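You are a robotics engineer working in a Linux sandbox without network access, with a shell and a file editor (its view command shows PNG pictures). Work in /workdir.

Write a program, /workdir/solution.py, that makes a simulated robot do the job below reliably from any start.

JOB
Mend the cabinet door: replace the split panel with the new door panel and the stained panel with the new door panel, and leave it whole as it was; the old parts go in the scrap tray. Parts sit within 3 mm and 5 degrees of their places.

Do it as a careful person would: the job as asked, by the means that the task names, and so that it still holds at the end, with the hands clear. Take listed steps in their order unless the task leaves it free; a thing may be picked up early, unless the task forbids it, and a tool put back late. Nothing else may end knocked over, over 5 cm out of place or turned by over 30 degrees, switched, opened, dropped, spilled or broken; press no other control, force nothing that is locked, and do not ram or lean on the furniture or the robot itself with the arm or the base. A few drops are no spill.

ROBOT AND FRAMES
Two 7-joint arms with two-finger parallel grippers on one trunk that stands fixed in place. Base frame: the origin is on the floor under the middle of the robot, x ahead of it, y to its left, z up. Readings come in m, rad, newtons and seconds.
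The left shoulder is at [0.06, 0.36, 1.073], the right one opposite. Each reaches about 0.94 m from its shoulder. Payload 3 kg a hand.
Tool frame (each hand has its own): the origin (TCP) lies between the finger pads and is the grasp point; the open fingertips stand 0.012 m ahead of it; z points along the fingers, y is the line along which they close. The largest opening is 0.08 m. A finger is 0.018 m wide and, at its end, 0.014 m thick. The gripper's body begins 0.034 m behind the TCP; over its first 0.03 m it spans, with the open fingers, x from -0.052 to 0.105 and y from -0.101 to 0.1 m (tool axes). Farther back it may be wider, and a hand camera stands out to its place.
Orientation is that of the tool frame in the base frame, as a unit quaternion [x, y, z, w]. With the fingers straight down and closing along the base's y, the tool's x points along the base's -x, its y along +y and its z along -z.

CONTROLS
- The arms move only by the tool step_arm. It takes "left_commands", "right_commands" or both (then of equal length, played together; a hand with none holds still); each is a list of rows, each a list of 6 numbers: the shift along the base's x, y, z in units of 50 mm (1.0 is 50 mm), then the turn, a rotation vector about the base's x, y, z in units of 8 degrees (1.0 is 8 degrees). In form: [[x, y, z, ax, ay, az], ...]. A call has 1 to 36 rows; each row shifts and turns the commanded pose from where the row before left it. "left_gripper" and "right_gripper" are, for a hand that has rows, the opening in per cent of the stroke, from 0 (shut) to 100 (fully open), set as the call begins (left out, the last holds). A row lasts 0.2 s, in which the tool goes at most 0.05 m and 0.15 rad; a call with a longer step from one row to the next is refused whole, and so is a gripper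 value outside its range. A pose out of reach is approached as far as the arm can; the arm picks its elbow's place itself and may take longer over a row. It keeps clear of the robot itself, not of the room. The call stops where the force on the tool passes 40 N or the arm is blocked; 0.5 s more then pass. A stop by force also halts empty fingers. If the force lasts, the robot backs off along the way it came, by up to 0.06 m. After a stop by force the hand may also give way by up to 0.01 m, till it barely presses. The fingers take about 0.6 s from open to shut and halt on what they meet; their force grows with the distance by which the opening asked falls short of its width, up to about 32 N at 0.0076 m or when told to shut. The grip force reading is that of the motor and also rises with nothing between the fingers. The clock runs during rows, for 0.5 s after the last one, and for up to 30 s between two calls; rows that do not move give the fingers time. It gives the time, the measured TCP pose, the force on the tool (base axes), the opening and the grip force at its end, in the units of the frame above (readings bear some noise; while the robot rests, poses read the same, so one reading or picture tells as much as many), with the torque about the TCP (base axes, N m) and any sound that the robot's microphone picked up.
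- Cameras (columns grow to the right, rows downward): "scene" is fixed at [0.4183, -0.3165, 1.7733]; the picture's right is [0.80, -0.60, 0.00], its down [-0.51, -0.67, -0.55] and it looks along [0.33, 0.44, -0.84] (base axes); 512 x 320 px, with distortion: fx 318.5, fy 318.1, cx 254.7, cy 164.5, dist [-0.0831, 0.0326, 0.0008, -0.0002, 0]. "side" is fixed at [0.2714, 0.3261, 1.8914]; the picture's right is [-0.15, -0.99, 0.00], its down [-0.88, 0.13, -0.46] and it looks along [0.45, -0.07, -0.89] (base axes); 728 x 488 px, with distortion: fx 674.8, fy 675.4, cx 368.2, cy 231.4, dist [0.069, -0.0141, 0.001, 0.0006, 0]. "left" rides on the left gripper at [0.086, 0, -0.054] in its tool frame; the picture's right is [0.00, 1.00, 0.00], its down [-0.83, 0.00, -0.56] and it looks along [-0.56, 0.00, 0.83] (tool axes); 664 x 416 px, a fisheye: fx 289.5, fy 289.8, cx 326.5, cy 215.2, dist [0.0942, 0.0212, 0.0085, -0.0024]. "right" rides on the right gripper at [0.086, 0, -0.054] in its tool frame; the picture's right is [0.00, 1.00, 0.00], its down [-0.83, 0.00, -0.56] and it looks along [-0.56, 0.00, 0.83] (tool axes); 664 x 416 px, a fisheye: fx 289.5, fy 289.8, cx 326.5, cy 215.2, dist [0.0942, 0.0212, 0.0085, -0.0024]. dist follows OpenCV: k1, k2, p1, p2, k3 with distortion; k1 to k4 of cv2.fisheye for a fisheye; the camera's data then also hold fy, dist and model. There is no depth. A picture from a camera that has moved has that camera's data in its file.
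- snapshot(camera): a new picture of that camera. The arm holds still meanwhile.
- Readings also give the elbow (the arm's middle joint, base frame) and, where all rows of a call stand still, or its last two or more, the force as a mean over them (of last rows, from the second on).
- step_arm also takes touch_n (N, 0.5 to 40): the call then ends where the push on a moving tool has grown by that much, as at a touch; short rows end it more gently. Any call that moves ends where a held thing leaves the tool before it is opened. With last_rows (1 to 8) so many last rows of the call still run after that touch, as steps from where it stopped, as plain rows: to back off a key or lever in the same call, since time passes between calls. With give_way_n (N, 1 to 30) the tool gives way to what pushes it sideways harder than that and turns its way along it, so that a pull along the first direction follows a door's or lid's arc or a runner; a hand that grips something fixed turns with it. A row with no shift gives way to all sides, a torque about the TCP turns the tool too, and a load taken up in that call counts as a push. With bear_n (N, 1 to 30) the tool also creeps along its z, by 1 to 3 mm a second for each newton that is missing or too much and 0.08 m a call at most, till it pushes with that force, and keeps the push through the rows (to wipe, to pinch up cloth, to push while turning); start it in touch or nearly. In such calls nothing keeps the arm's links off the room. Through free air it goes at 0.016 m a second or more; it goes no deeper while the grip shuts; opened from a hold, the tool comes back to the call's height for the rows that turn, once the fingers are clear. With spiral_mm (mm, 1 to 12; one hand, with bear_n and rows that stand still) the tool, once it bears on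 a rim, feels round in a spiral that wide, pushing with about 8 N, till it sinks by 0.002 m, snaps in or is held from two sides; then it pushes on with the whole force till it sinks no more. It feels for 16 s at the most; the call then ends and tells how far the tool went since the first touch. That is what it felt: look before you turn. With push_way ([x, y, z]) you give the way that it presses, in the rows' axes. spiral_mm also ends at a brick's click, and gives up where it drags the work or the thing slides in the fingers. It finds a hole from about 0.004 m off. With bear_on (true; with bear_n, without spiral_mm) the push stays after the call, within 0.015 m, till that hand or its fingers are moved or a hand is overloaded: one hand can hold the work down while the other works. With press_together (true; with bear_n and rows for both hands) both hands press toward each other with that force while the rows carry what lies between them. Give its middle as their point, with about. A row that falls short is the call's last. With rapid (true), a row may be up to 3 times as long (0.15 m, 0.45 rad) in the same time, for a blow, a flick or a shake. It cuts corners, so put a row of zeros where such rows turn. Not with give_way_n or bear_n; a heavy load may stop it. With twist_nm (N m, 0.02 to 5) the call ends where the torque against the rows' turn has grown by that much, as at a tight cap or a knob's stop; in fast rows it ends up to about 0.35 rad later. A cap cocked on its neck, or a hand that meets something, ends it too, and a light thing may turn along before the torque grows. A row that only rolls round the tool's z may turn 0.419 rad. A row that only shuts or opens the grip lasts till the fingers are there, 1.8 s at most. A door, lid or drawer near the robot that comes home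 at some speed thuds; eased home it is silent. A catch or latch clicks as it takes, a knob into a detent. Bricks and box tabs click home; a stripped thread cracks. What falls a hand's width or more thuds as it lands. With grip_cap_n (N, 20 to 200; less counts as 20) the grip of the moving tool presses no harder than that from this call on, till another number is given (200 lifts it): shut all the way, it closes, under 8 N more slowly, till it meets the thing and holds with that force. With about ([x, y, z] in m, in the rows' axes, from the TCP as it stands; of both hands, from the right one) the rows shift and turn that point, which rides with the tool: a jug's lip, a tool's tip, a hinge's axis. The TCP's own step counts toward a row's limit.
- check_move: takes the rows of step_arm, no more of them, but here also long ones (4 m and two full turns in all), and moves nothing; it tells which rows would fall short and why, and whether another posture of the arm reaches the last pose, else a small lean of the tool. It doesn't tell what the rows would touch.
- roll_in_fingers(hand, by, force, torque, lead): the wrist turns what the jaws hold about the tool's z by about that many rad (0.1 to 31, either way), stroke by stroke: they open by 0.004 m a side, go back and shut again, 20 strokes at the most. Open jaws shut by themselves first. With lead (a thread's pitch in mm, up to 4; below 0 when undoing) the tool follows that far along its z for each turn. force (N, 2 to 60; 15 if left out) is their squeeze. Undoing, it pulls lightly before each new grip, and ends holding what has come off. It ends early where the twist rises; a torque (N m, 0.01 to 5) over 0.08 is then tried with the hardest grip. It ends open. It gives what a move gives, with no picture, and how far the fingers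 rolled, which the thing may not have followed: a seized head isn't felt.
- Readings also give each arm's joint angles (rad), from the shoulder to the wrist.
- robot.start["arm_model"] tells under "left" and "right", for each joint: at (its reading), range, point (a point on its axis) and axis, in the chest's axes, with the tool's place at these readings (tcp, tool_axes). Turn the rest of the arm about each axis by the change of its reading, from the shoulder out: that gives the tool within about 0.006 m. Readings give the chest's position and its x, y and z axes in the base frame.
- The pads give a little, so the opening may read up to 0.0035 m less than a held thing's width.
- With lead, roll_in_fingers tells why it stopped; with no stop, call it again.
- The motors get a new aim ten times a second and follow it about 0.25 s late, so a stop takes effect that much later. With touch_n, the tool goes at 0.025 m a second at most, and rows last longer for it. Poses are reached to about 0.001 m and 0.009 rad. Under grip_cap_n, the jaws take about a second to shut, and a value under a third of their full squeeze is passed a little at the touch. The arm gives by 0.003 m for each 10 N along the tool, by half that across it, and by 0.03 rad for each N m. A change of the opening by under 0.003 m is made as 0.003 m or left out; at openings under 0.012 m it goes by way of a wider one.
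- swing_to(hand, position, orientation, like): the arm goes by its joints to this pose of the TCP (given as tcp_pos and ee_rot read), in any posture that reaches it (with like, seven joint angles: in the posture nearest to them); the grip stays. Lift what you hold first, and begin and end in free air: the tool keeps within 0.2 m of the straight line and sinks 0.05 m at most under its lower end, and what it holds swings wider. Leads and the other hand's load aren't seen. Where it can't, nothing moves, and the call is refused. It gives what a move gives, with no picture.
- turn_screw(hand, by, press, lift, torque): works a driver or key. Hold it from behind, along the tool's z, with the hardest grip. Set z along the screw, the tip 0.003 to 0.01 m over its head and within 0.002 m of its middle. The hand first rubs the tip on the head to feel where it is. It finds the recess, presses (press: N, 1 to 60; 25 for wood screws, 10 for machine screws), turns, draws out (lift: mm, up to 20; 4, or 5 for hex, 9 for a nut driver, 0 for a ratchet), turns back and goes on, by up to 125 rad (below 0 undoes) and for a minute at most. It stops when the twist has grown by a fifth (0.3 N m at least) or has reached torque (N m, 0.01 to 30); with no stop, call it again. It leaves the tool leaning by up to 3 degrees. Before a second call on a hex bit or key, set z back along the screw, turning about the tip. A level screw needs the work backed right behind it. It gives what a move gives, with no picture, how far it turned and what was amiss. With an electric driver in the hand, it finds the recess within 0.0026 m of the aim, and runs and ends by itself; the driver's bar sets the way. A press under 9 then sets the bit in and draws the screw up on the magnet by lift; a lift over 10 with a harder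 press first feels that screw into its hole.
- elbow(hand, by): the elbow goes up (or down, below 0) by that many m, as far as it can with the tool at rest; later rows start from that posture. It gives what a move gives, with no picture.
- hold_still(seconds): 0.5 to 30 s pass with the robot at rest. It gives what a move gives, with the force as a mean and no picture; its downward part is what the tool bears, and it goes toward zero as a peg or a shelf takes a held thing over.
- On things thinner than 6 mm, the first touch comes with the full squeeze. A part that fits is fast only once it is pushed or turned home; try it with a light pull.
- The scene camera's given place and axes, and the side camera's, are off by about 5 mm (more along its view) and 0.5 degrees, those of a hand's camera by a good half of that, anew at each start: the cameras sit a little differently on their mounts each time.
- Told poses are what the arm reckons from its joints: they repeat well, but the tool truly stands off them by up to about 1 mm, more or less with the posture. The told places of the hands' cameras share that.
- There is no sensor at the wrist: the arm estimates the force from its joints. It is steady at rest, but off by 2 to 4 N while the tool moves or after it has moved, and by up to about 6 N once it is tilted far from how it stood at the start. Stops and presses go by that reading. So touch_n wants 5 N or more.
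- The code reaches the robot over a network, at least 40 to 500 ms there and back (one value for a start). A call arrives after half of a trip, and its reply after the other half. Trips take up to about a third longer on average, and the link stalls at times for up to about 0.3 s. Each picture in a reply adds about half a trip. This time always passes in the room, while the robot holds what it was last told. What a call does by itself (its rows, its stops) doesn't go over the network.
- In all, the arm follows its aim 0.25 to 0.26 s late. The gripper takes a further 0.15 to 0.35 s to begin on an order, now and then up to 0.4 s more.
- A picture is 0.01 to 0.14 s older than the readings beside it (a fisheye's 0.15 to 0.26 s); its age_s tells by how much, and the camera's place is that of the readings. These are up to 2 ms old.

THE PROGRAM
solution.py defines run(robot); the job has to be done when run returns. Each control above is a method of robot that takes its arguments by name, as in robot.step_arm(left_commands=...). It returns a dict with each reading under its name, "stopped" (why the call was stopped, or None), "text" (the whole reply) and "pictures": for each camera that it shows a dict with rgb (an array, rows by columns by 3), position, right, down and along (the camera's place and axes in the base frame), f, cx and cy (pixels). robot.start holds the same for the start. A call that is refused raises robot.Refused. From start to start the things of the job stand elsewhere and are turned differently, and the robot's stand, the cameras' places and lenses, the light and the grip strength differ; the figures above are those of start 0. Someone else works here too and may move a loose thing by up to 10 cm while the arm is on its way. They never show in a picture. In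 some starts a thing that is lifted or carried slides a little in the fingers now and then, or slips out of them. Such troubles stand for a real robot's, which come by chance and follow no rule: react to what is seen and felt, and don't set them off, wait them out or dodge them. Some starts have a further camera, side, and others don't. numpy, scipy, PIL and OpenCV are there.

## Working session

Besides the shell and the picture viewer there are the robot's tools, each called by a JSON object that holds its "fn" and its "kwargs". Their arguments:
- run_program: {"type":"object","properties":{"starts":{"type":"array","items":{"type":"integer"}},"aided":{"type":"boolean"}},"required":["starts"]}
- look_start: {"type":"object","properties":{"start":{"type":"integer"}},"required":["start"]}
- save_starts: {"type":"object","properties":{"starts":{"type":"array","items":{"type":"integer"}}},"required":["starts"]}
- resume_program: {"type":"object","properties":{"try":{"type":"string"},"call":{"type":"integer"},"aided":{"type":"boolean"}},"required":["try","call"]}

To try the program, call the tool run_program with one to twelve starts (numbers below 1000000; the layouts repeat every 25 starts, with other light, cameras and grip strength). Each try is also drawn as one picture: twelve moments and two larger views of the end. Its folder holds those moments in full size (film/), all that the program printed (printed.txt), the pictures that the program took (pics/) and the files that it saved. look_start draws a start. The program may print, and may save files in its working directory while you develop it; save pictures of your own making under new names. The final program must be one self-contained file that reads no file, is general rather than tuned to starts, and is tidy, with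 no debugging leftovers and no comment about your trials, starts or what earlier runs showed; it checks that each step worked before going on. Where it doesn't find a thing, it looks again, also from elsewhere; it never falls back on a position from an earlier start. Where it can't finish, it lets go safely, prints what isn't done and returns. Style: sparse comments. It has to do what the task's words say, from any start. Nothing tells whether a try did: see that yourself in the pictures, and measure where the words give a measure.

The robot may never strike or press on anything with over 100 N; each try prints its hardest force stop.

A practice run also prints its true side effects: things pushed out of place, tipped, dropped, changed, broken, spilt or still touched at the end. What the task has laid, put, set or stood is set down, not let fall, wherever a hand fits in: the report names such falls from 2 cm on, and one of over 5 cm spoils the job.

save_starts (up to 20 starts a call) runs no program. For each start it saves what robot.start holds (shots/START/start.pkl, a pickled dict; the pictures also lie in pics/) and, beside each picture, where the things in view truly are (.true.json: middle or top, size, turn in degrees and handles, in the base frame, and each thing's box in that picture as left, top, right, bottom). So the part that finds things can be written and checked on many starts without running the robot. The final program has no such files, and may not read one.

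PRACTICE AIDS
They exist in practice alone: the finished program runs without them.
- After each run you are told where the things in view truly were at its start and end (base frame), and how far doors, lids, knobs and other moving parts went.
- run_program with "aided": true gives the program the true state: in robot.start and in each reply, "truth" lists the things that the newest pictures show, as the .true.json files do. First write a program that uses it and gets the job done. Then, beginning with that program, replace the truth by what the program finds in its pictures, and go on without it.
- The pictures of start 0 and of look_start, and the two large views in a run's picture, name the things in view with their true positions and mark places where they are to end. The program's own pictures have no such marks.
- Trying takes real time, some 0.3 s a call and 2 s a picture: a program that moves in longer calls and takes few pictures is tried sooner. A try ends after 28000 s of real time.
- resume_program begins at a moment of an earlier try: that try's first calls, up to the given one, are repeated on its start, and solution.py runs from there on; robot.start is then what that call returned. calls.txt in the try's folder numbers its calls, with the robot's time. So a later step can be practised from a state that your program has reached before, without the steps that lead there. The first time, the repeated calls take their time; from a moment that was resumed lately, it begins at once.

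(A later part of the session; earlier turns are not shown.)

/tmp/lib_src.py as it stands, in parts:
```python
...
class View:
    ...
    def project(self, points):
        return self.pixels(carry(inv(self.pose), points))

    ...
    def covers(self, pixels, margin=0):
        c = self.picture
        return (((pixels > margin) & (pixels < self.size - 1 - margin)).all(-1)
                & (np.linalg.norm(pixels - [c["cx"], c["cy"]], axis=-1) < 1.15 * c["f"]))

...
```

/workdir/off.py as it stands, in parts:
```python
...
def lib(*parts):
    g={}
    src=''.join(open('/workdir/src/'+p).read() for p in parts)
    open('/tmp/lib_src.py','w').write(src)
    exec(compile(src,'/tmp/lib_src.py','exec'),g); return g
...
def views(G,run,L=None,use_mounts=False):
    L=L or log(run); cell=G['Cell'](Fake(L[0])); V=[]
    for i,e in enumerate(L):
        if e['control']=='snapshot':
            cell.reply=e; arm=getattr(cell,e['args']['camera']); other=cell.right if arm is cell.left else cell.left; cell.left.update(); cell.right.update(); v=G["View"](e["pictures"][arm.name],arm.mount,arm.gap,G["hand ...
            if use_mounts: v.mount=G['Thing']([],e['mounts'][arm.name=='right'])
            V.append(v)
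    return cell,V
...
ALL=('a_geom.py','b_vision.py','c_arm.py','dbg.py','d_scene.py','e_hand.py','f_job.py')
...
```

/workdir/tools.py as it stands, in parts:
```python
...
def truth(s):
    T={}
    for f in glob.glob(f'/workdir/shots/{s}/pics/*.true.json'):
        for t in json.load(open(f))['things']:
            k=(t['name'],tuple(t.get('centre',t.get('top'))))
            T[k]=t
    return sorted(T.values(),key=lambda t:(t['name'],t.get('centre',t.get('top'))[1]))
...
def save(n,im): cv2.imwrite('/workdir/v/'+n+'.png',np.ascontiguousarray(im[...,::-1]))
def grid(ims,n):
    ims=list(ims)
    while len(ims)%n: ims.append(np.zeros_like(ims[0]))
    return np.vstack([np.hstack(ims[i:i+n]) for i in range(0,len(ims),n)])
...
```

```bash
cd /workdir && cat src/e_hand.py src/f_job.py
```

```text
# ---------------------------------------------------------------- handling

FINGERTIP = 0.0135
SPARE = 0.022
PEG_GRIP = shift(-0.0125, 0, 0.003) @ DOWN


def grips_from_top(top, width, depths, offsets, tilts):
    """Grips on the faces of an upright part, as (tool pose, width), the deepest and straightest first."""
    def cost(choice):
        depth, offset, tilt, yaw = choice
        return -250 * depth + 50 * abs(offset) + abs(tilt - 0.1) / 15 + yaw / 400

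    return [(turn("z", yaw) @ shift(0, offset, top - depth) @ turn("x", tilt) @ ALONG, width)
            for depth, offset, tilt, yaw in sorted(product(depths, offsets, tilts, (0, 180)), key=cost)]


def peg_grip(yaw, tilt):
    """A grip on a lying peg. A slanting one squares the peg up as the fingers shut."""
    slant, tip = abs(np.sin(np.radians(yaw))), np.radians(tilt)
    x, width = (-0.0125, 0.0148) if slant < 0.1 else (-0.009, 0.023) if slant < 0.9 else (0.0005, 0.04)
    return shift(x, 0, FINGERTIP * np.cos(tip) + 0.009 * abs(np.sin(tip)) - PEG_REST) @ turn("z", yaw) @ turn("y", tilt) @ DOWN, width


PEG_GRIPS = [peg_grip(yaw, tilt) for tilt in (0, -30, 30, -45, 45) for yaw in (0, 180, 90, -90, 30, -30, 150, -150, 50, -50, 130, -130)]
RAIL_GRIPS = grips_from_top(0.0205, 0.021, (0.025, 0.018, 0.012), (0, 0.03, -0.03), (0, 20, -20))
PANEL_GRIPS = grips_from_top(PANEL_HALF[2], 0.012, (0.027, 0.023, 0.018, 0.012), (0, 0.012, -0.012, 0.02, -0.02), (0, 12, 20, -12))


class Handler(Scene):
    """Picking parts up and putting them down."""

    def suits(self, tool, gap, ignore=(), stretch=0.71, margin=0.001):
        return all(self.arm.reaches(T, stretch) and self.room_at(T, gap, ignore) > margin
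                   for T in (tool, tool @ shift(z=-0.02), tool @ shift(z=-0.05)))

    def choose(self, part, seat=None):
        """The best grip that is clear and within reach where the part lies, and at its seat if one is given."""
        if part.solids is PEG:
            if part.base is self.frame:
                return PEG_GRIP, 0.0145
            grips = PEG_GRIPS
        else:
            grips = RAIL_GRIPS if part.solids is RAIL else PANEL_GRIPS
            twins = turns((0, 180), "x", (0, 180) if part.solids is PANEL else (0,))
            part.pose = max((part.pose @ twin for twin in twins), key=lambda T: 4 * T[2, 2] - 2 * T[0, 2] + T[0, 0] + T[2, 0])
        for (stretch, margin), (grip, width) in product(((0.69, 0.004), (0.708, 0.004), (0.708, 0.002)), grips):
            if self.suits(part.pose @ grip, width + SPARE, [part], stretch, 0.002) and (seat is None or any(
                    self.suits(self.door @ seat @ T @ grip, width + SPARE, [part], margin=margin) for T in turns((0, 180)))):
                return grip, width
        raise Trouble("a part lies where the fingers cannot take it")

    def grasp(self, part, seat=None):
        def hover():
            grip, width = self.choose(part, seat)
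            return part.pose @ grip @ shift(z=-0.065), width + SPARE

        arm = self.arm
        self.find(part)
        view = self.approach(part.base or part, hover)
        if part.base is self.stand and share(fit([(view, part)], {part: (0.7, 5, 0.5, 0, 0.7, 0.7)}, self.things)) < 0.35:
            self.lose(part)
            raise Miss("a new panel is not in the stand")
        if part.base is self.frame and part.solids is PEG:
            self.standing_out(part, view)
        grip, width = self.choose(part, seat)
        tool = part.pose @ grip
        note('grip', mm(grip @ inv(ALONG)), width)
        arm.travel(tool @ shift(z=-0.04), pace=0.01, opening=width + SPARE)
        if arm.move(tool, pace=0.004, touch_n=9):
            if abs(arm.grip(0) - width) < 0.003:
                part.base, part.local, self.held, self.held_gap = arm, inv(grip), part, arm.gap
                return
            if arm.gap < 0.003:
                self.lose(part)
        arm.grip(width + SPARE)
        arm.travel(tool @ shift(z=-0.065), pace=0.01)
        raise Miss("the fingers missed the part")

    def pick(self, part, seat=None):
        """Have a part in the hand, clear of everything."""
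        if self.held is not part:
            self.grasp(part, seat)
            if not self.shove(raised(part.pose, self.clear_height(part, part.pose)), pace=0.006):
                raise Miss("a part caught as it was lifted")

    def shove(self, *goals, **options):
        """Move the held part through some poses. True if nothing stopped it."""
        done = self.arm.move(*[goal @ inv(self.held.local) for goal in goals], **options)
        self.check_grip()
        return done

    def bring(self, goal):
        local = self.held.local
        self.go(goal @ inv(local))
        if self.held.local is not local:
            self.go(goal @ inv(self.held.local))

    def let_go(self, base=None):
        self.held.rest_on(base)
        self.held = None
        self.arm.grip(self.arm.gap + SPARE)
        self.arm.travel(self.arm.aim @ shift(z=-0.06), pace=0.01)

    def resting_places(self, part):
        if part.solids is PANEL:
            return [self.stand.pose @ seat @ T for T in turns((0, 180)) for seat in STAND_SEATS]
        if part.solids is RAIL:
            return [self.bench @ shift(-0.123, y, 0.021) @ T for T in turns((0, 180)) for y in (0, -0.03, 0.03, -0.06, 0.06, -0.09, 0.09)]
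        side = SIDES[self.pegs.index(part)]
        return [self.bench @ shift(x, side * y, PEG_REST) for x in (-0.08, -0.122) for y in (0.12, 0.08, 0.16, 0.05, 0.2)]

    def set_down(self):
        """Put the held part on the first of its resting places that is free."""
        part, arm = self.held, self.arm

        def tool_at(place):
            tool = place @ inv(part.local)
            return raised(tool, max(0, self.bench[2, 3] + FINGERTIP - tool[2, 3]))

        for place in self.resting_places(part):
            if self.room_for(part, place) < (0.0005 if part.solids is PANEL else 0.004) or not self.suits(tool_at(place), arm.gap + SPARE):
                continue
            above = raised(place, self.clear_height(part, place))
            self.bring(above)
            if part.solids is not PANEL:
                self.gauge([self.look()])
            tool = tool_at(place)
            if arm.move(above @ inv(part.local), raised(tool, 0.01), pace=0.005, touch_n=8):
                arm.move(tool, pace=0.002, touch_n=7)
            self.check_grip()
            if arm.pose[2, 3] > tool[2, 3] + 0.004:
                self.shove(above, pace=0.005)
                continue
            self.let_go()
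            part.pose = place
            score = self.match(part, [self.look()])
            note('match set', round(score, 2), mm(inv(place) @ part.pose))
            if score < 0.5:
                self.hunt(part)
            return
        raise Trouble("there is no free place to put a part down")

    def standing_out(self, peg, view):
        """How far a peg in the door stands out of its seat."""
        seat = PEG_SEATS[self.pegs.index(peg)]
        score = best_fit(peg, self.berths(peg), lambda: share(fit([(view, peg)], {peg: (3, 0, 0, 0, 0, 0)}, self.things)))
        note('peg out', round(score, 2), mm(inv(seat) @ peg.local)[0])
        if score < 0.3:
            self.lose(peg)
            raise Miss("a peg is not in its hole")
        return seat[0, 3] - peg.local[0, 3]

    def stand_down(self):
        """Put down whatever is held, and take the hand away."""
        arm = self.arm
        with suppress(Trouble):
            if self.held:
                self.set_down()
        with suppress(Trouble):
            if self.held:
                arm.move(raised(arm.aim, self.bench[2, 3] - arm.aim[2, 3]), pace=0.004, touch_n=6)
                self.let_go()
            arm.travel(raised(arm.aim, max(0, 1.08 - arm.aim[2, 3])), pace=0.02)


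# ---------------------------------------------------------------- the job

LEAN = 30
SWAY = (0.0012, 0, 0), (0, 0.0012, 0)
MARKED = 0.03


class Job(Handler):
    def persist(self, step, *arguments):
        """Carry a step out, from wherever an earlier attempt left things."""
        for attempt in range(8):
            try:
                return step(*arguments, attempt)
            except Miss as miss:
                note('MISS', step.__name__, miss)
                last = miss
        raise Trouble(last)

    def aside(self, attempt):
        """A different small offset for each attempt at a narrow fit."""
        return 0.0012 * np.array([(0, 0), (0.5, -1), (-0.5, 1), (0, 0), (-1, -0.5), (1, 0.5), (0, -2), (0, 2)][attempt])

    def find_damage(self, attempt):
        """The seats of the split and the stained panel."""
        view = self.look_at_front((0, 0.04, -0.04)[attempt % 3])
        marks = [marking(view, panel) for panel in self.panels]
        note('marks', np.round(marks, 3), 'door', mm(self.door), 'mounts', mm(self.arm.mount.pose), mm(self.eye.mount.pose))
        sound, split, stained = np.argsort(marks)
        if not marks[sound] < MARKED < marks[split]:
            raise Miss("the damaged panels cannot be told from the sound one")
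        return split, stained

    # Opening the door

    def in_hole(self, peg):
        if peg is not self.held:
            self.find(peg)
            x, y, z = carry(inv(self.frame.pose @ PEG_SEATS[self.pegs.index(peg)]), peg.pose[:3, 3])
            peg.rest_on(self.frame if x > -0.02 and np.hypot(y, z) < 0.006 else None)
        return peg.base is self.frame

    def draw_peg(self, peg, attempt):
        if self.in_hole(peg):
            self.grasp(peg)
            if not self.shove(self.door @ PEG_SEATS[self.pegs.index(peg)] @ shift(-0.032), pace=0.003):
                self.let_go(self.frame)
                raise Miss("a peg does not come out")
        self.pick(peg)
        self.set_down()

    def lift_rail(self, attempt):
        self.find(self.rail)
        if self.held or self.rail.pose[2, 3] > self.bench[2, 3] + 0.07:
            self.pick(self.rail)
            self.set_down()

    def line_up(self, seat, attempt):
        """Bring the held part over its seat and measure it there. Gives its pose when seated, if the hand fits there."""
        part = self.held

        def fitting():
            return [T for T in turns((0, 180)) if self.suits(self.door @ seat @ T @ inv(part.local), self.arm.gap + SPARE)]

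        facing = (fitting() + [np.eye(4)])[0]
        self.bring(raised(self.door @ seat @ facing, self.clear_height(part, self.door @ seat, 0.028)))
        self.inspect(attempt)
        if not any(np.allclose(T, facing) for T in fitting()):
            self.set_down()
            raise Miss("the part had shifted in the fingers")
        return self.frame.pose @ seat @ facing

    def scrap_places(self):
        """Where a panel's foot can go in the tray, the best place first."""
        tray = self.tray.pose @ turn("z", 180 * (self.tray.pose[0, 0] < 0))
        taken = np.array([carry(inv(tray), p.pose[:3, 3])[1] for p in self.panels if p.base is self.tray])
        rows = sorted((0.047, 0, -0.047, 0.024, -0.024), key=lambda y: np.maximum(0, 0.09 - abs(y - taken)).sum())
        for yaw, y, x in product((0, -10, -20), rows, (0.066, 0.058)):
            foot = shift(x, y, TRAY_FLOOR + 0.012 * any(abs(y - taken) < 0.085)) @ turn("z", yaw)
            if (abs(carry(foot, lattice((0, -2 * PANEL_HALF[2]), (-PANEL_HALF[1], PANEL_HALF[1]), 0))) < (0.074, 0.095, 1)).all():
                yield tray @ foot

    def lay_down_path(self, foot, low):
        """Tool poses: with the panel leaning on its foot, then as the open lower finger lets it sink."""
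        local = self.held.local @ turn("z", 180 * (self.held.local[0, 1] < 0))
        path = [foot @ shift(z=0.002) @ turn("y", -LEAN) @ shift(z=PANEL_HALF[2]) @ inv(local)]
        start = inv(foot) @ path[0]
        ledge = carry(start, [0, 0.04 * np.sign(-start[0, 1]), PAD_Z[0]])
        radius, first = np.hypot(ledge[0], ledge[2]), np.arctan2(-ledge[0], ledge[2])
        for angle in np.linspace(first, np.arccos(low / radius), 4)[1:]:
            path.append(foot @ shift(-radius * np.sin(angle) - ledge[0], 0, radius * np.cos(angle) - ledge[2]) @ start)
        pivot = foot @ shift(-radius * np.sin(angle), 0, radius * np.cos(angle))
        overhang = max(2 * PANEL_HALF[2] - radius, 0)
        return path + [pivot @ shift(-0.013 - overhang, 0, 0.002) @ turn("y", 7) @ inv(pivot) @ path[-1]]

    def scrap_plan(self):
        for stretch, low, foot in product((0.7, 0.71), (0.029, 0.033, 0.04, 0.05), list(self.scrap_places())):
            path = self.lay_down_path(foot, low)
            if (all(self.arm.reaches(T, stretch) for T in path + [raised(path[0], 0.08)])
                    and all(self.room_at(T, 0.08, ignore=self.panels) > 0.002 for T in path)):
                note('locate scrap', low, mm(inv(self.tray.pose) @ foot), stretch)
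                return foot, path
        raise Trouble("the scrap tray is out of reach")

    def in_tray(self, panel):
        self.find(panel)
        inside = panel is not self.held and (abs(carry(inv(self.tray.pose), panel.pose[:3, 3])) < (0.06, 0.08, 0.04)).all()
        if inside:
            panel.rest_on(self.tray)
        return inside

    def scrap(self, index, attempt):
        arm, panel, seat = self.arm, self.panels[index], PANEL_SEATS[index]
        if self.in_tray(panel):
            return
        self.pick(panel)
        self.bring(raised(self.door @ seat, self.clear_height(panel, self.door @ seat)))
        self.inspect(attempt)
        self.approach(self.tray, lambda: [raised(self.scrap_plan()[1][0], 0.08)])
        foot, path = self.scrap_plan()
        if arm.move(raised(path[0], 0.012), pace=0.01, touch_n=8):
            arm.move(path[0], pace=0.002, touch_n=6)
        self.check_grip()
        note('feed tray', round(1000 * (arm.pose[2, 3] - path[0][2, 3]), 1))
        if arm.pose[2, 3] > path[0][2, 3] + 0.03:
            arm.travel(raised(path[0], 0.08), pace=0.01)
            raise Miss("the panel does not come down in the tray")
        panel.rest_on(None)
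        self.held = None
        for opening in 0.03, 0.055, 0.08:
            arm.move(opening=opening, wait=1)
        arm.move(*path[1:], pace=0.004, touch_n=10, wait=2)
        arm.travel(raised(arm.aim, 0.09), pace=0.02)
        view = self.look()
        score = best_fit(panel, [foot @ shift(x, 0, PANEL_HALF[0]) @ turn("y", -90) for x in (-0.04, -0.03, -0.055)],
                         lambda: self.match(panel, [view], (8, 8, 3, 5, 5, 6)), 0.75)
        note('match tray', round(score, 2), mm(inv(foot) @ panel.pose)[:3])
        if score < 0.45:
            self.lose(panel)
        if not self.in_tray(panel):
            raise Miss("an old panel is not in the tray")

    # Closing it

    def settle(self, seat, goal, height, slack):
        """Let go of the held part if it is down in its seat; otherwise take it out again."""
        part = self.held
        short = part.pose[2, 3] - goal[2, 3]
        note('feed short', round(short * 1000, 1))
        if short > slack:
            self.shove(raised(part.pose, height - short), pace=0.005)
            raise Miss("the part caught on its way in")
        self.let_go(self.frame)
        part.local = seat

    def seated(self, part, seat, view):
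        """Whether a view of the door's front shows a part down in its seat."""
        score = best_fit(part, [self.frame.pose @ raised(seat, height) for height in (0, 0.007, 0.016)],
                         lambda: share(fit([(view, part)], {part: (0, 0.5, 4, 2, 0, 0)}, self.things)))
        distance, angle = apart(seat, part.local)
        note('seated', round(score, 2), mm(inv(seat) @ part.local))
        if score < 0.35:
            self.lose(part)
        return score >= 0.35 and distance < 0.0035 and angle < 3

    def fit_panel(self, panel, index, attempt):
        seat = PANEL_SEATS[index]
        self.pick(panel, seat)
        goal, side = self.line_up(seat, attempt), np.sign(seat[1, 3])
        # The panel's foot passes the stile's top, the muntins' tops and the end of the stile's slot.
        entries = [(0.149, 0.141, 0), (0.113, 0.106, 0.0003), (0.106, 0.098, -0.0008)] if side else [(0.113, 0.104, 0)]
        aim, path = shift(*self.aside(attempt)) @ goal, []
        for top, bottom, y in entries:
            path += [shift(0, side * y, top) @ aim] + wiggle(shift(0, side * y, top) @ aim, shift(0, side * y, bottom) @ aim, *SWAY)
        self.arm.travel(raised(path[0], 0.005) @ inv(panel.local), pace=0.01)
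        self.shove(*path, raised(aim, -0.0015), pace=0.003, touch_n=9)
        self.settle(seat, goal, entries[0][0] + 0.005, 0.0045)
        if not self.seated(panel, seat, self.look_at_front(seat[1, 3])):
            raise Miss("a new panel is not down in its seat")
        panel.local = seat

    def fit_rail(self, attempt):
        rail = self.rail
        self.pick(rail, RAIL_SEAT)
        goal = self.line_up(RAIL_SEAT, attempt)
        aim = shift(self.aside(attempt)[0]) @ self.frame.pose @ RAIL_SEAT
        facing = inv(self.frame.pose @ RAIL_SEAT) @ goal

        def pose(y, height, tilt):
            return aim @ shift(0, y, height) @ turn("x", tilt) @ facing

        # One end goes in first and is drawn against its stile, which lines the other end up.
        self.arm.travel(pose(0.003, 0.059, 3) @ inv(rail.local), pace=0.01)
        if self.shove(*wiggle(pose(0.003, 0.055, 3), pose(0.003, 0.046, 3), *SWAY), pose(0.003, 0.042, 3), pace=0.002, touch_n=9):
            self.shove(pose(-0.0018, 0.042, 3), pace=0.0006, touch_n=6)
            y = carry(inv(aim), rail.pose[:3, 3])[1] - 0.0005
            note('rail y', round(y * 1000, 1))
            self.shove(*wiggle(pose(y, 0.042, 3), pose(y, 0.035, 0), SWAY[0], (0, 0, 0)), pose(y + 0.0005, -0.0015, 0), pace=0.002, touch_n=12)
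        self.gauge([self.look()])
        self.settle(RAIL_SEAT, goal, 0.06, 0.002)
        if not self.seated(rail, RAIL_SEAT, self.look_at_front()):
            raise Miss("the rail is not down in its seat")
        rail.local = RAIL_SEAT

    def start_peg(self, peg):
        """Take a peg from the bench and push it into its hole as far as the grip will."""
        arm, seat = self.arm, PEG_SEATS[self.pegs.index(peg)]
        self.pick(peg)
        if apart(peg.local, inv(PEG_GRIP))[1] > 20:
            self.set_down()
            raise Miss("a peg had to be taken anew")
        self.bring(self.door @ seat @ shift(-0.036))
        self.gauge([self.look()])
        hole = self.frame.pose @ seat

        def depth():
            return carry(inv(hole), peg.pose[:3, 3])[0]

        def along(distance):
            return shift(*distance * hole[:3, 0]) @ peg.pose

        arm.travel(hole @ shift(-0.025) @ inv(peg.local), pace=0.006)
        self.shove(*wiggle(hole @ shift(-0.022), hole @ shift(-0.011), SWAY[1], (0, 0, 0.0012)), hole @ shift(-0.008), pace=0.002, touch_n=9)
        for _ in range(2):
            if depth() < -0.0105:
                arm.move(wait=2, bear_n=9, spiral_mm=3, push_way=hole[:3, 0].tolist())
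        self.check_grip()
        note('peg depth', round(depth() * 1000, 1))
        if depth() < -0.0115:
            self.shove(along(-0.032 - depth()), pace=0.004)
            raise Miss("a peg does not enter its hole")
        self.shove(along(0.003 - depth()), pace=0.0015, touch_n=12)
        note('snap', arm.heard("snap"))
        self.shove(along(-0.0015), pace=0.003)
        self.let_go(self.frame)

    def fit_peg(self, peg, attempt):
        arm, seat = self.arm, PEG_SEATS[self.pegs.index(peg)]
        if not self.in_hole(peg):
            self.start_peg(peg)
        above = raised(self.door @ seat @ PEG_GRIP, 0.055)
        self.go(above, 0.036)
        # The side of the shut fingers presses it home.
        home, back = self.frame.pose @ seat @ shift(-0.029, 0, 0.003), self.standing_out(peg, self.look()) + 0.008
        self.go(home @ shift(-back, 0, 0.03) @ DOWN, 0)
        if arm.move(home @ shift(-back) @ DOWN, pace=0.004, touch_n=8):
            arm.move(home @ shift(0.009) @ DOWN, pace=0.0015, touch_n=28)
            note('snap', arm.heard("snap"))
        arm.travel(home @ shift(-back, 0, 0.01) @ DOWN, pace=0.005)
        self.go(above, 0.036)
        if self.standing_out(peg, self.look()) > 0.0015:
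            raise Miss("a peg does not go home")

    def check_door(self, attempt):
        view = self.look_at_front((0, 0.04, -0.04)[attempt % 3], 0.14)
        marks = [marking(view, Thing(PANEL, self.frame.pose @ seat)) for seat in PANEL_SEATS]
        note('marks', np.round(marks, 3))
        if max(marks) > MARKED:
            raise Miss("a panel in the door does not look sound")

    def steps(self):
        """The job's steps, as (what it is, method, arguments)."""
        split, stained = self.persist(self.find_damage)
        first, second = sorted(self.spares, key=lambda p: p.pose[0, 3])
        return [("draw the first peg", self.draw_peg, self.pegs[0]),
                ("draw the second peg", self.draw_peg, self.pegs[1]),
                ("lift the rail off", self.lift_rail),
                ("scrap the split panel", self.scrap, split),
                ("fit the first new panel", self.fit_panel, first, split),
                ("scrap the stained panel", self.scrap, stained),
                ("fit the second new panel", self.fit_panel, second, stained),
                ("put the rail back", self.fit_rail),
                ("put the first peg back", self.fit_peg, self.pegs[0]),
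                ("put the second peg back", self.fit_peg, self.pegs[1]),
                ("check the door", self.check_door)]

    def mend(self):
        steps = [("find the parts and mend the door",)]
        try:
            self.persist(self.survey)
            steps = self.steps()
            while steps:
                self.persist(*steps[0][1:])
                steps.pop(0)
        except Trouble as trouble:
            self.stand_down()
            print(f"Stopped because {trouble}. Not done: {', '.join(step[0] for step in steps)}.")


def run(robot):
    Job(robot).mend()
```

```bash
cd /workdir && cat ex/flat13.py ex/common.py; cat ex.sh exp.py build.sh; cat off.py
```

```text
def scoop(arm, P, P0):
    def hand(y, z, lean): return P @ shift(0, y, z) @ turn('x', -lean) @ DOWN
    arm.travel(hand(0.006, 0.035, 3.3), opening=0.08, pace=0.02, grip_cap_n=20)
    arm.move(hand(0.006, 0.015, 3.3), pace=0.002, wait=1)
    arm.move(opening=0, wait=6); g0 = arm.gap
    F = P @ shift(0, -0.043, -0.006); S = arm.aim
    ok = arm.move(*[F @ turn('x', b) @ inv(F) @ S for b in np.linspace(0, 40, 8)[1:]], pace=0.002)
    out('gap', g0, ok, arm.gap, arm.force)
    if not ok or arm.gap < 0.02: return state(arm, P0, 'FAIL')
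    ok = arm.move(*[hand(y / 1000, z / 1000, a) for y, z, a in [(-25, 56, -39), (-30, 63, -35), (-33, 67, -25), (-35, 69, -12), (-36, 69, 2)]], pace=0.0015, wait=1)
    if state(arm, P0, 'back %s' % ok) < 3: return
    arm.move(opening=0.022, wait=3)
    ok = arm.move(hand(-0.034, 0.059, 6), pace=0.003)
    arm.move(opening=0, wait=5, grip_cap_n=200); state(arm, P0, 'shut')
    arm.move(raised(arm.aim, 0.02), pace=0.005, wait=1)
    c = truth(arm)[0]; out('LIFTED', arm.gap, (carry(inv(arm.pose), c) * 1000).round(1))
    arm.move(hand(0.02, 0.062, 30), hand(0.02, 0.056, 30), pace=0.005, wait=1)
def run(robot):
    arm = Cell(robot).left
    for dx, dy, yaw in (0, 0, 0), (0, -0.0015, 0), (0, 0.0015, 0), (-0.025, 0, 3), (0.02, 0, -2), (0, 0, 0), (-0.02, -0.001, 0), (0, 0.001, 2):
        P = flat_pose(arm); out('--', dx, dy, yaw, mm(P))
        scoop(arm, P @ shift(dx, dy) @ turn('z', yaw), P)
        arm.move(opening=0.08, wait=4)
        arm.move(shift(0, 0.06, 0) @ arm.pose, pace=0.005)
        arm.move(raised(arm.aim, 0.08), pace=0.01, opening=0.08)
        arm.travel(shift(*P[:2, 3], 0.87) @ DOWN)
        P = flat_pose(arm); T = P @ shift(z=0.0245) @ DOWN
        arm.travel(raised(T, 0.01), opening=0.02); arm.move(raised(T, -0.006), pace=0.002)
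        arm.move(shift(0.657, 0.825, 0.7585) @ DOWN, pace=0.01); arm.move(raised(arm.aim, 0.1), pace=0.02)
def out(*a): print(*a, file=open('out.txt', 'a'))
def truth(arm, name='split panel'):
    arm.look()
    t = [t for t in arm.cell.reply['truth'] if t['name'] == name]
    return (np.array(t[0]['centre']), t[0]['yaw'], t[0].get('size')) if t else None
def flat_pose(arm):
    c, yaw, size = truth(arm)
    return shift(c[0], c[1], 0.74) @ turn('z', (yaw + 180) % 180 - 90)
def gap_for(gamma, d=0.009, t=0.009):
    g = np.linspace(0.075, 0.006, 300); ga = np.degrees(np.arctan(d / g) + np.arcsin(np.minimum(t / np.hypot(g, d), 1)))
    return np.interp(gamma, ga, g)
def state(arm, P, tag):
    c, yaw, _ = truth(arm); z = c[2] - 0.74
    th = np.degrees(np.arcsin((z) / np.hypot(.043, .003)) - np.arctan2(.003, .043)) if z > 0.0095 else np.degrees((z - 0.006) / 0.025)
    l = carry(inv(P), c); T = P @ shift(*l) @ turn('x', th) @ shift(0, 0.043, -0.003)
    q = carry(inv(arm.pose), T[:3, 3])
    out(tag, 'gap', arm.gap, 'tcp', (carry(inv(P), arm.pose[:3, 3]) * 1000).round(1), 'F', arm.force, 'J', arm.cell.reply['left_grasp_force'], 'c', (l * 1000).round(), 'th %.0f' % th, 'T in tool y %.1f d %.1f' % (q[1] * 1000 - arm.gap * 500, 12 - q[2] * 1000))
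    return th
#!/bin/bash
# ex.sh body.py : library + common + body (body defines run)
./mk.sh; cat ex/common.py "$1" >> solution.py; python3 -m py_compile solution.py
"exp.py RUN CALL file : solution.py = the library + the belief at that call + the experiment's body(job)"
import sys,subprocess; from off import *
run,call,f=sys.argv[1],int(sys.argv[2]),sys.argv[3]
S=state(run,call); subprocess.run('./mk.sh',shell=True)
open('solution.py','a').write('\nSTATE = %r\n'%S+'''
def run(robot):
    J = Job(robot)
    A=[J.frame,J.rail,*J.pegs,*J.panels,J.tray,J.stand,*J.spares]
    get=lambda i: None if i is None else J.arm if i=='arm' else A[i]
    for t,(l,b) in zip(A,STATE['things']): t.local,t.base=np.array(l),get(b)
    J.door=np.array(STATE['door']); J.held=get(STATE['held']); J.things=[J.things[1]]+[t for t,k in zip(A,STATE['known']) if k]; J.held_gap=STATE['gap']
    for a,m in zip((J.arm,J.eye),STATE['mounts']): a.mount.pose=np.array(m)
    body(J)
'''+open(f).read())
#!/bin/bash
# build.sh part... : concatenate src parts into solution.py
cd /workdir/src; cat "$@" > ../solution.py; python3 -m py_compile ../solution.py
"offline helpers: load the src parts, rebuild Views from logs, overlay"
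import pickle, numpy as np, cv2, os
import tools
from tools import save, grid
def lib(*parts):
    g={}
    src=''.join(open('/workdir/src/'+p).read() for p in parts)
    open('/tmp/lib_src.py','w').write(src)
    exec(compile(src,'/tmp/lib_src.py','exec'),g); return g
def log(run):
    out=[]
    with open(f'/workdir/runs/{run}/log.pkl','rb') as f:
        while True:
            try: out.append(pickle.load(f))
            except EOFError: return out
class Fake:
    def __init__(s,start): s.start=start
def views(G,run,L=None,use_mounts=False):
    L=L or log(run); cell=G['Cell'](Fake(L[0])); V=[]
    for i,e in enumerate(L):
        if e['control']=='snapshot':
            cell.reply=e; arm=getattr(cell,e['args']['camera']); other=cell.right if arm is cell.left else cell.left; cell.left.update(); cell.right.update(); v=G["View"](e["pictures"][arm.name],arm.mount,arm.gap,G["hand_things"](other.pose,other.gap)); v.n=i+1; v.arm=arm.name; v.tcp=arm.pose; v.gap=arm.gap; v.where=e['where']; v.truth=e.get('truth')
            if use_mounts: v.mount=G['Thing']([],e['mounts'][arm.name=='right'])
            V.append(v)
    return cell,V
def true_scene(G,s):
    T=tools.truth(s%25); sh,turn=G['shift'],G['turn']; Th=G['Thing']
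    g=lambda n:[t for t in T if t['name']==n]
    D=sh(0.71,g('door rail')[0]['centre'][1],0.842)
    return D,T
def overlay(G,v,things,scene=(),z=2,crop=None,flip=True,gam=0.8,borders=0):
    im=np.ascontiguousarray((255*np.clip(v.picture['rgb']/255.,0,1)**gam).astype(np.uint8))
    x0,y0,x1,y1=crop or (0,0,im.shape[1],im.shape[0])
    x0,y0=max(int(x0),0),max(int(y0),0); x1,y1=int(x1),int(y1)
    im=np.pad(im,((0,600),(0,600),(0,0)))[y0:y1,x0:x1]
    im=cv2.resize(im,None,fx=z,fy=z,interpolation=cv2.INTER_CUBIC)
    cols=[(255,255,0),(0,255,255),(255,0,255),(0,0,255),(255,128,0),(0,255,0)]
    for k,t in enumerate(things):
        p,n=v.outline(t,list(scene))
        if not len(p): continue
        at=v.project(G['carry'](t.pose,p))
        for q in at: cv2.circle(im,tuple(int(round(c*16)) for c in ((q-[x0,y0]+.5)*z-.5)),16,cols[k%6],-1,cv2.LINE_AA,4)
        if borders:
            o,f=v.borders(at,n,t.solids[0].colour,borders)
            for q in (at+o[:,None]*n)[f]: cv2.circle(im,tuple(int(round(c*16)) for c in ((q-[x0,y0]+.5)*z-.5)),12,(255,0,0),-1,cv2.LINE_AA,4)
    return np.ascontiguousarray(im[::-1,::-1]) if flip else im
def truth_things(G,s):
    T=tools.truth(s%25); sh,turn,Th=G['shift'],G['turn'],G['Thing']
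    g=lambda n:[t for t in T if t['name']==n]
    D=sh(0.71,g('door rail')[0]['centre'][1],0.842)
    new=[t for t in g('door panel') if t['centre'][2]<0.82]
    c=np.mean([t['centre'] for t in new],0)
    S=sh(c[0],c[1],0.74)@turn('z',new[0]['yaw']+90)
    t=g('scrap tray inside')[0]; Y=sh(t['top'][0],t['top'][1],0.74)@turn('z',t['yaw']+90)
    W=dict(frame=Th(G['FRAME'],D),jig=Th(G['JIG'],D),rail=Th(G['RAIL'],D@G['RAIL_SEAT']),stand=Th(G['STAND'],S),tray=Th(G['TRAY'],Y))
    for i,p in enumerate(G['PANEL_SEATS']): W['p%d'%i]=Th(G['PANEL'],D@p)
    for i,p in enumerate(G['PEG_SEATS']): W['g%d'%i]=Th(G['PEG'],D@p)
    for i,p in enumerate(G['STAND_SEATS']): W['n%d'%i]=Th(G['PANEL'],S@p)
    return W
def zoom(G,v,P,things,scene=(),r=66,size=450,borders=0):
    c=np.clip(v.project(np.asarray(P,float)).round(),r,[664-r,416-r])
    im=overlay(G,v,things,scene,z=size/(2*r),crop=(c[0]-r,c[1]-r,c[0]+r,c[1]+r),borders=borders)[:size,:size]
    return np.pad(im,((0,size-im.shape[0]),(0,size-im.shape[1]),(0,0)))
ALL=('a_geom.py','b_vision.py','c_arm.py','dbg.py','d_scene.py','e_hand.py','f_job.py')
def job(s,G=None):
    G=G or lib(*ALL); G['note']=lambda *a: None
    J=G['Job'](Fake(tools.start(s%25))); W=truth_things(G,s)
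    J.door=J.frame.pose=W['frame'].pose; J.tray.pose=W['tray'].pose; J.stand.pose=W['stand'].pose
    J.things+=[J.tray,J.stand]+J.spares
    return G,J
class Stop(Exception): pass
class Replay:
    "feeds the logged replies back, whatever is asked; stops at call `upto` or when the kind of call differs"
    class Refused(Exception): pass
    def __init__(s,run,upto=10**6):
        s.L=log(run); s.n=0; s.upto=upto; s.start=tools.start(int(run.split('start')[1])%25)
    def _next(s,c):
        if s.n>=min(len(s.L),s.upto): raise Stop(s.n)
        if s.L[s.n]['control']!=c:
            if c=='step_arm': return s.L[s.n-1]
            s.n+=1; return s._next(c)
        s.n+=1; return s.L[s.n-1]
    def step_arm(s,**a): return s._next('step_arm')
    def snapshot(s,**a): return s._next('snapshot')
def replay(run,upto=10**6,hooks={},own=True,notes=None):
    "own: use the run's own solution.py. hooks: {method: f(G,J,R,orig,*args)}"
    if own:
        G={}; src=open(f'/workdir/runs/{run}/solution.py').read(); exec(compile(src,f'/workdir/runs/{run}/solution.py','exec'),G)
    else: G=lib(*ALL)
    if '_call' in G: G['Cell'].call=G['_call']
    R=Replay(run,upto); G['note']=(lambda *a: print('#%d'%R.n,*a)) if notes else (lambda *a: None)
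    J=G['Job'](R)
    for k,f in hooks.items():
        setattr(J,k,(lambda f,o: lambda *a,**kw: f(G,J,R,o,*a,**kw))(f,getattr(J,k)))
    try: J.mend()
    except (Stop,G['Trouble']) as e: print('replay ended',repr(e))
    return G,J,R
def state(run,call):
    "the program's belief right after the given call (just before the next one), as a literal"
    G,J,R=replay(run,upto=call)
    A=[J.frame,J.rail,*J.pegs,*J.panels,J.tray,J.stand,*J.spares]
    ix=lambda b: None if b is None else 'arm' if b is J.arm else [i for i,t in enumerate(A) if t is b][0]
    return dict(things=[(t.local.tolist(),ix(t.base)) for t in A],known=[t in J.things for t in A],gap=J.held_gap,door=J.door.tolist(),held=ix(J.held),
                mounts=[a.mount.pose.tolist() for a in (J.arm,J.eye)])
```

```bash
cd /workdir && ls runs/030_start59 runs/030_start59/film runs/021_start33; cat tools.py | head -60; python3 - <<'E'
import tools
for s in range(25):
    T=tools.truth(s)
    print(s,[(t['name'],t.get('centre'),t['yaw'],t.get('size')) for t in T if t['name'] not in ('door rail','door panel','split panel','stained panel') and 'peg' not in t['name'] and 'tray' not in t['name'] and 'stile' not in t['name']][:6] if s<2 else [(t['name'],t.get('centre'),t['yaw']) for t in T if 'leaf' in t['name'] or 'sheet' in t['name']])
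E
```

```text
runs/021_start33:
calls.txt
film
film.png
log.pkl
log.txt
pics
printed.txt
solution.py

runs/030_start59:
calls.txt
film
film.png
log.pkl
log.txt
pics
printed.txt
solution.py

runs/030_start59/film:
00_0s.png
01_18s.png
02_29s.png
03_43s.png
04_55s.png
05_67s.png
06_80s.png
07_93s.png
08_108s.png
09_121s.png
10_136s.png
11_154s.png
import json,glob,pickle
def truth(s):
    T={}
    for f in glob.glob(f'/workdir/shots/{s}/pics/*.true.json'):
        for t in json.load(open(f))['things']:
            k=(t['name'],tuple(t.get('centre',t.get('top'))))
            T[k]=t
    return sorted(T.values(),key=lambda t:(t['name'],t.get('centre',t.get('top'))[1]))
def start(s): return pickle.load(open(f'/workdir/shots/{s}/start.pkl','rb'))
import numpy as np, cv2
def project(c,P):
    P=np.asarray(P,float); sh=P.shape[:-1]
    Q=(P.reshape(-1,3)-np.asarray(c['position']))@np.array([c['right'],c['down'],c['along']]).T
    k=c['dist']
    if c.get('model')=='fisheye':
        r=np.hypot(Q[:,0],Q[:,1])+1e-12; t=np.arctan2(r,Q[:,2]); t2=t*t
        s=t*(1+t2*(k[0]+t2*(k[1]+t2*(k[2]+t2*k[3]))))/r
        s=np.where(t>1.5,1e3,s)
        x,y=Q[:,0]*s,Q[:,1]*s
    else:
        z=np.maximum(Q[:,2],1e-6);a,b=Q[:,0]/z,Q[:,1]/z; r2=np.minimum(a*a+b*b,2.5)
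        g=1+r2*(k[0]+r2*(k[1]+r2*k[4]))
        x=a*g+2*k[2]*a*b+k[3]*(r2+2*a*a); y=b*g+k[2]*(r2+2*b*b)+2*k[3]*a*b
    return np.stack([c['cx']+c['f']*x,c['cy']+c['fy']*y],-1).reshape(sh+(2,))
def ortho(c,o,u,v,nu,nv):
    G=np.asarray(o)+np.arange(nu)[None,:,None]*np.asarray(u)+np.arange(nv)[:,None,None]*np.asarray(v)
    m=project(c,G).astype(np.float32)
    return cv2.remap(c['rgb'],m[...,0],m[...,1],cv2.INTER_CUBIC)
def save(n,im): cv2.imwrite('/workdir/v/'+n+'.png',np.ascontiguousarray(im[...,::-1]))
def grid(ims,n):
    ims=list(ims)
    while len(ims)%n: ims.append(np.zeros_like(ims[0]))
    return np.vstack([np.hstack(ims[i:i+n]) for i in range(0,len(ims),n)])
def plane(c,o,u,v,w,h,res,gam=0.7,tick=0.01):
    "metric view of the plane through o (top-left), u right, v down"
    u=np.array(u,float);v=np.array(v,float)
    im=ortho(c,o,u*res,v*res,int(w/res),int(h/res)); im=(255*(im/255.)**gam).astype(np.uint8)
    for i in range(int(w/tick)+1):
        x=int(round(i*tick/res)); cv2.line(im,(x,0),(x,14 if i%5 else 30),(255,255,0),1)
        for j in range(int(h/tick)+1): cv2.circle(im,(x,int(round(j*tick/res))),1,(255,255,0) if i%5 or j%5 else (255,0,0),-1)
    return im
def load(run,h='left'):
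    D={}
    for c in pickle.load(open(f'/workdir/runs/{run}/shots_{h}.pkl','rb')): D.setdefault(c['tag'],c)
    return D
0 [('panel stand', [0.737, 0.612, 0.764], -108.0, [0.11, 0.11, 0.048]), ('panelled door frame', [0.71, 0.29, 0.842], -90.0, [0.36, 0.18, 0.021])]
1 []
2 [('leaflet', [0.958, -0.017, 0.873], -90.0)]
3 []
4 []
5 []
6 []
7 []
8 []
9 []
10 []
11 []
12 []
13 [('leaflet', [0.973, 0.035, 0.873], -78.0)]
14 []
15 []
16 []
17 []
18 []
19 []
20 []
21 []
22 []
23 []
24 []
```

```bash
cd /workdir && python3 - <<'E'
import tools,cv2,numpy as np
from tools import *
ims=[]
for s in (2,13,9,11,8,5):
    im=cv2.imread(f'shots/{s}/pics/000_scene.png')[...,::-1]
    ims.append(cv2.resize(im,(512,320)))
save('a',grid(ims,3))
E
python3 - <<'E'
import sys; sys.path.insert(0,'/workdir')
import tools,collections
c=collections.Counter()
for s in range(25):
    for n in set(t['name'] for t in tools.truth(s)): c[n]+=1
print(c)
E
```

```text
Counter({'stained panel': 25, 'walnut peg': 25, 'door rail': 25, 'split panel': 25, 'door panel': 25, 'scrap tray inside': 25, 'panelled door frame': 21, 'scrap tray': 14, 'panel stand': 6, 'leaflet': 2})
```

View /workdir/v/a.png

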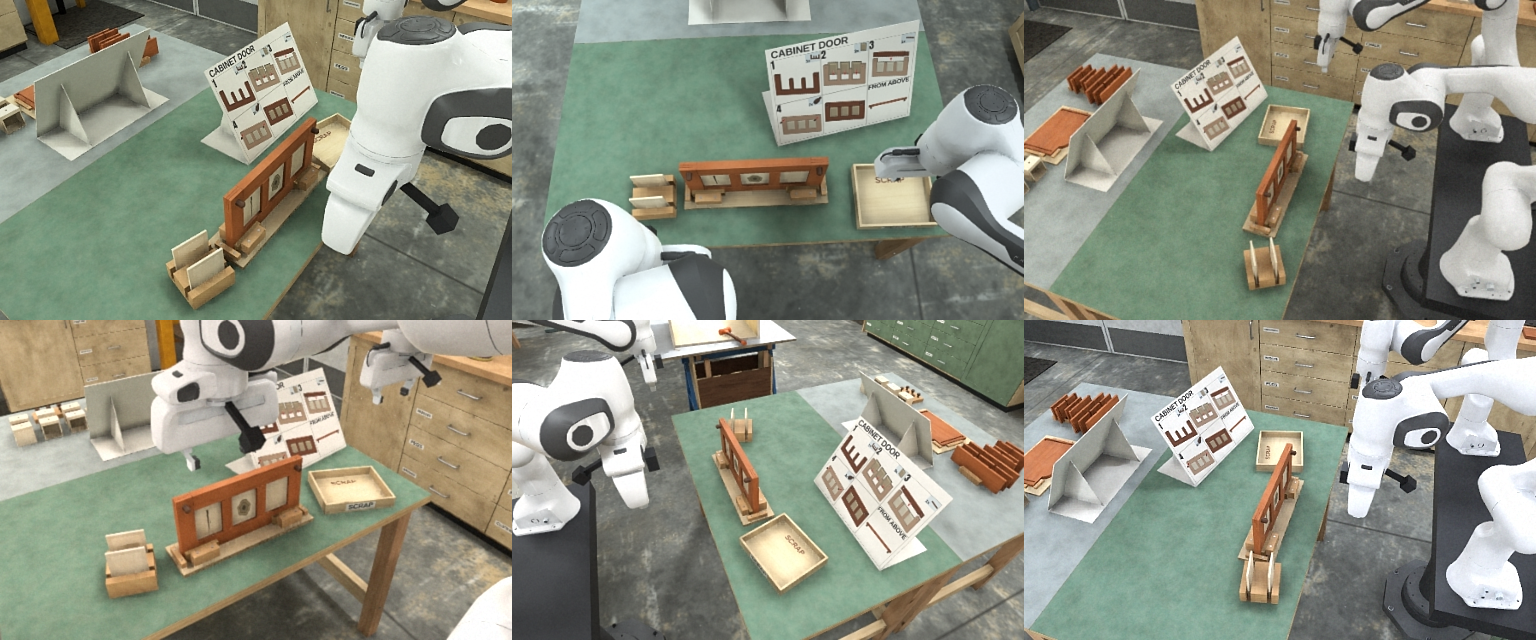

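```bash
cd /workdir && cat > /tmp/t20.py <<'E'
import sys; sys.path.insert(0,'/workdir')
from off import *
G=lib(*ALL); G['note']=lambda *a:None
ims=[]
for run in ('030_start59','030_start36','021_start33'):
    cell,V=views(G,run,use_mounts=True)
    H=[v for v in V if any('hunt' in w for w in v.where)][-3:]
    print(run,[v.n for v in H])
    for v in H:
        P=G['lattice'](np.arange(1.15,0.5,-0.002),np.arange(0.9,-0.45,-0.003),0.74)
        px=v.project(P); ok=v.covers(px)
        im=cv2.remap(np.asarray(v.picture['rgb']),px.reshape(325,-1,2).astype(np.float32),None,cv2.INTER_LINEAR)*ok.reshape(325,-1,1)
        ims.append(im.astype(np.uint8))
save('a',grid(ims,3))
E
python3 /tmp/t20.py
```

```text
030_start59 [71, 73, 75]
030_start36 [75, 78, 80]
021_start33 [70, 72, 74]
```

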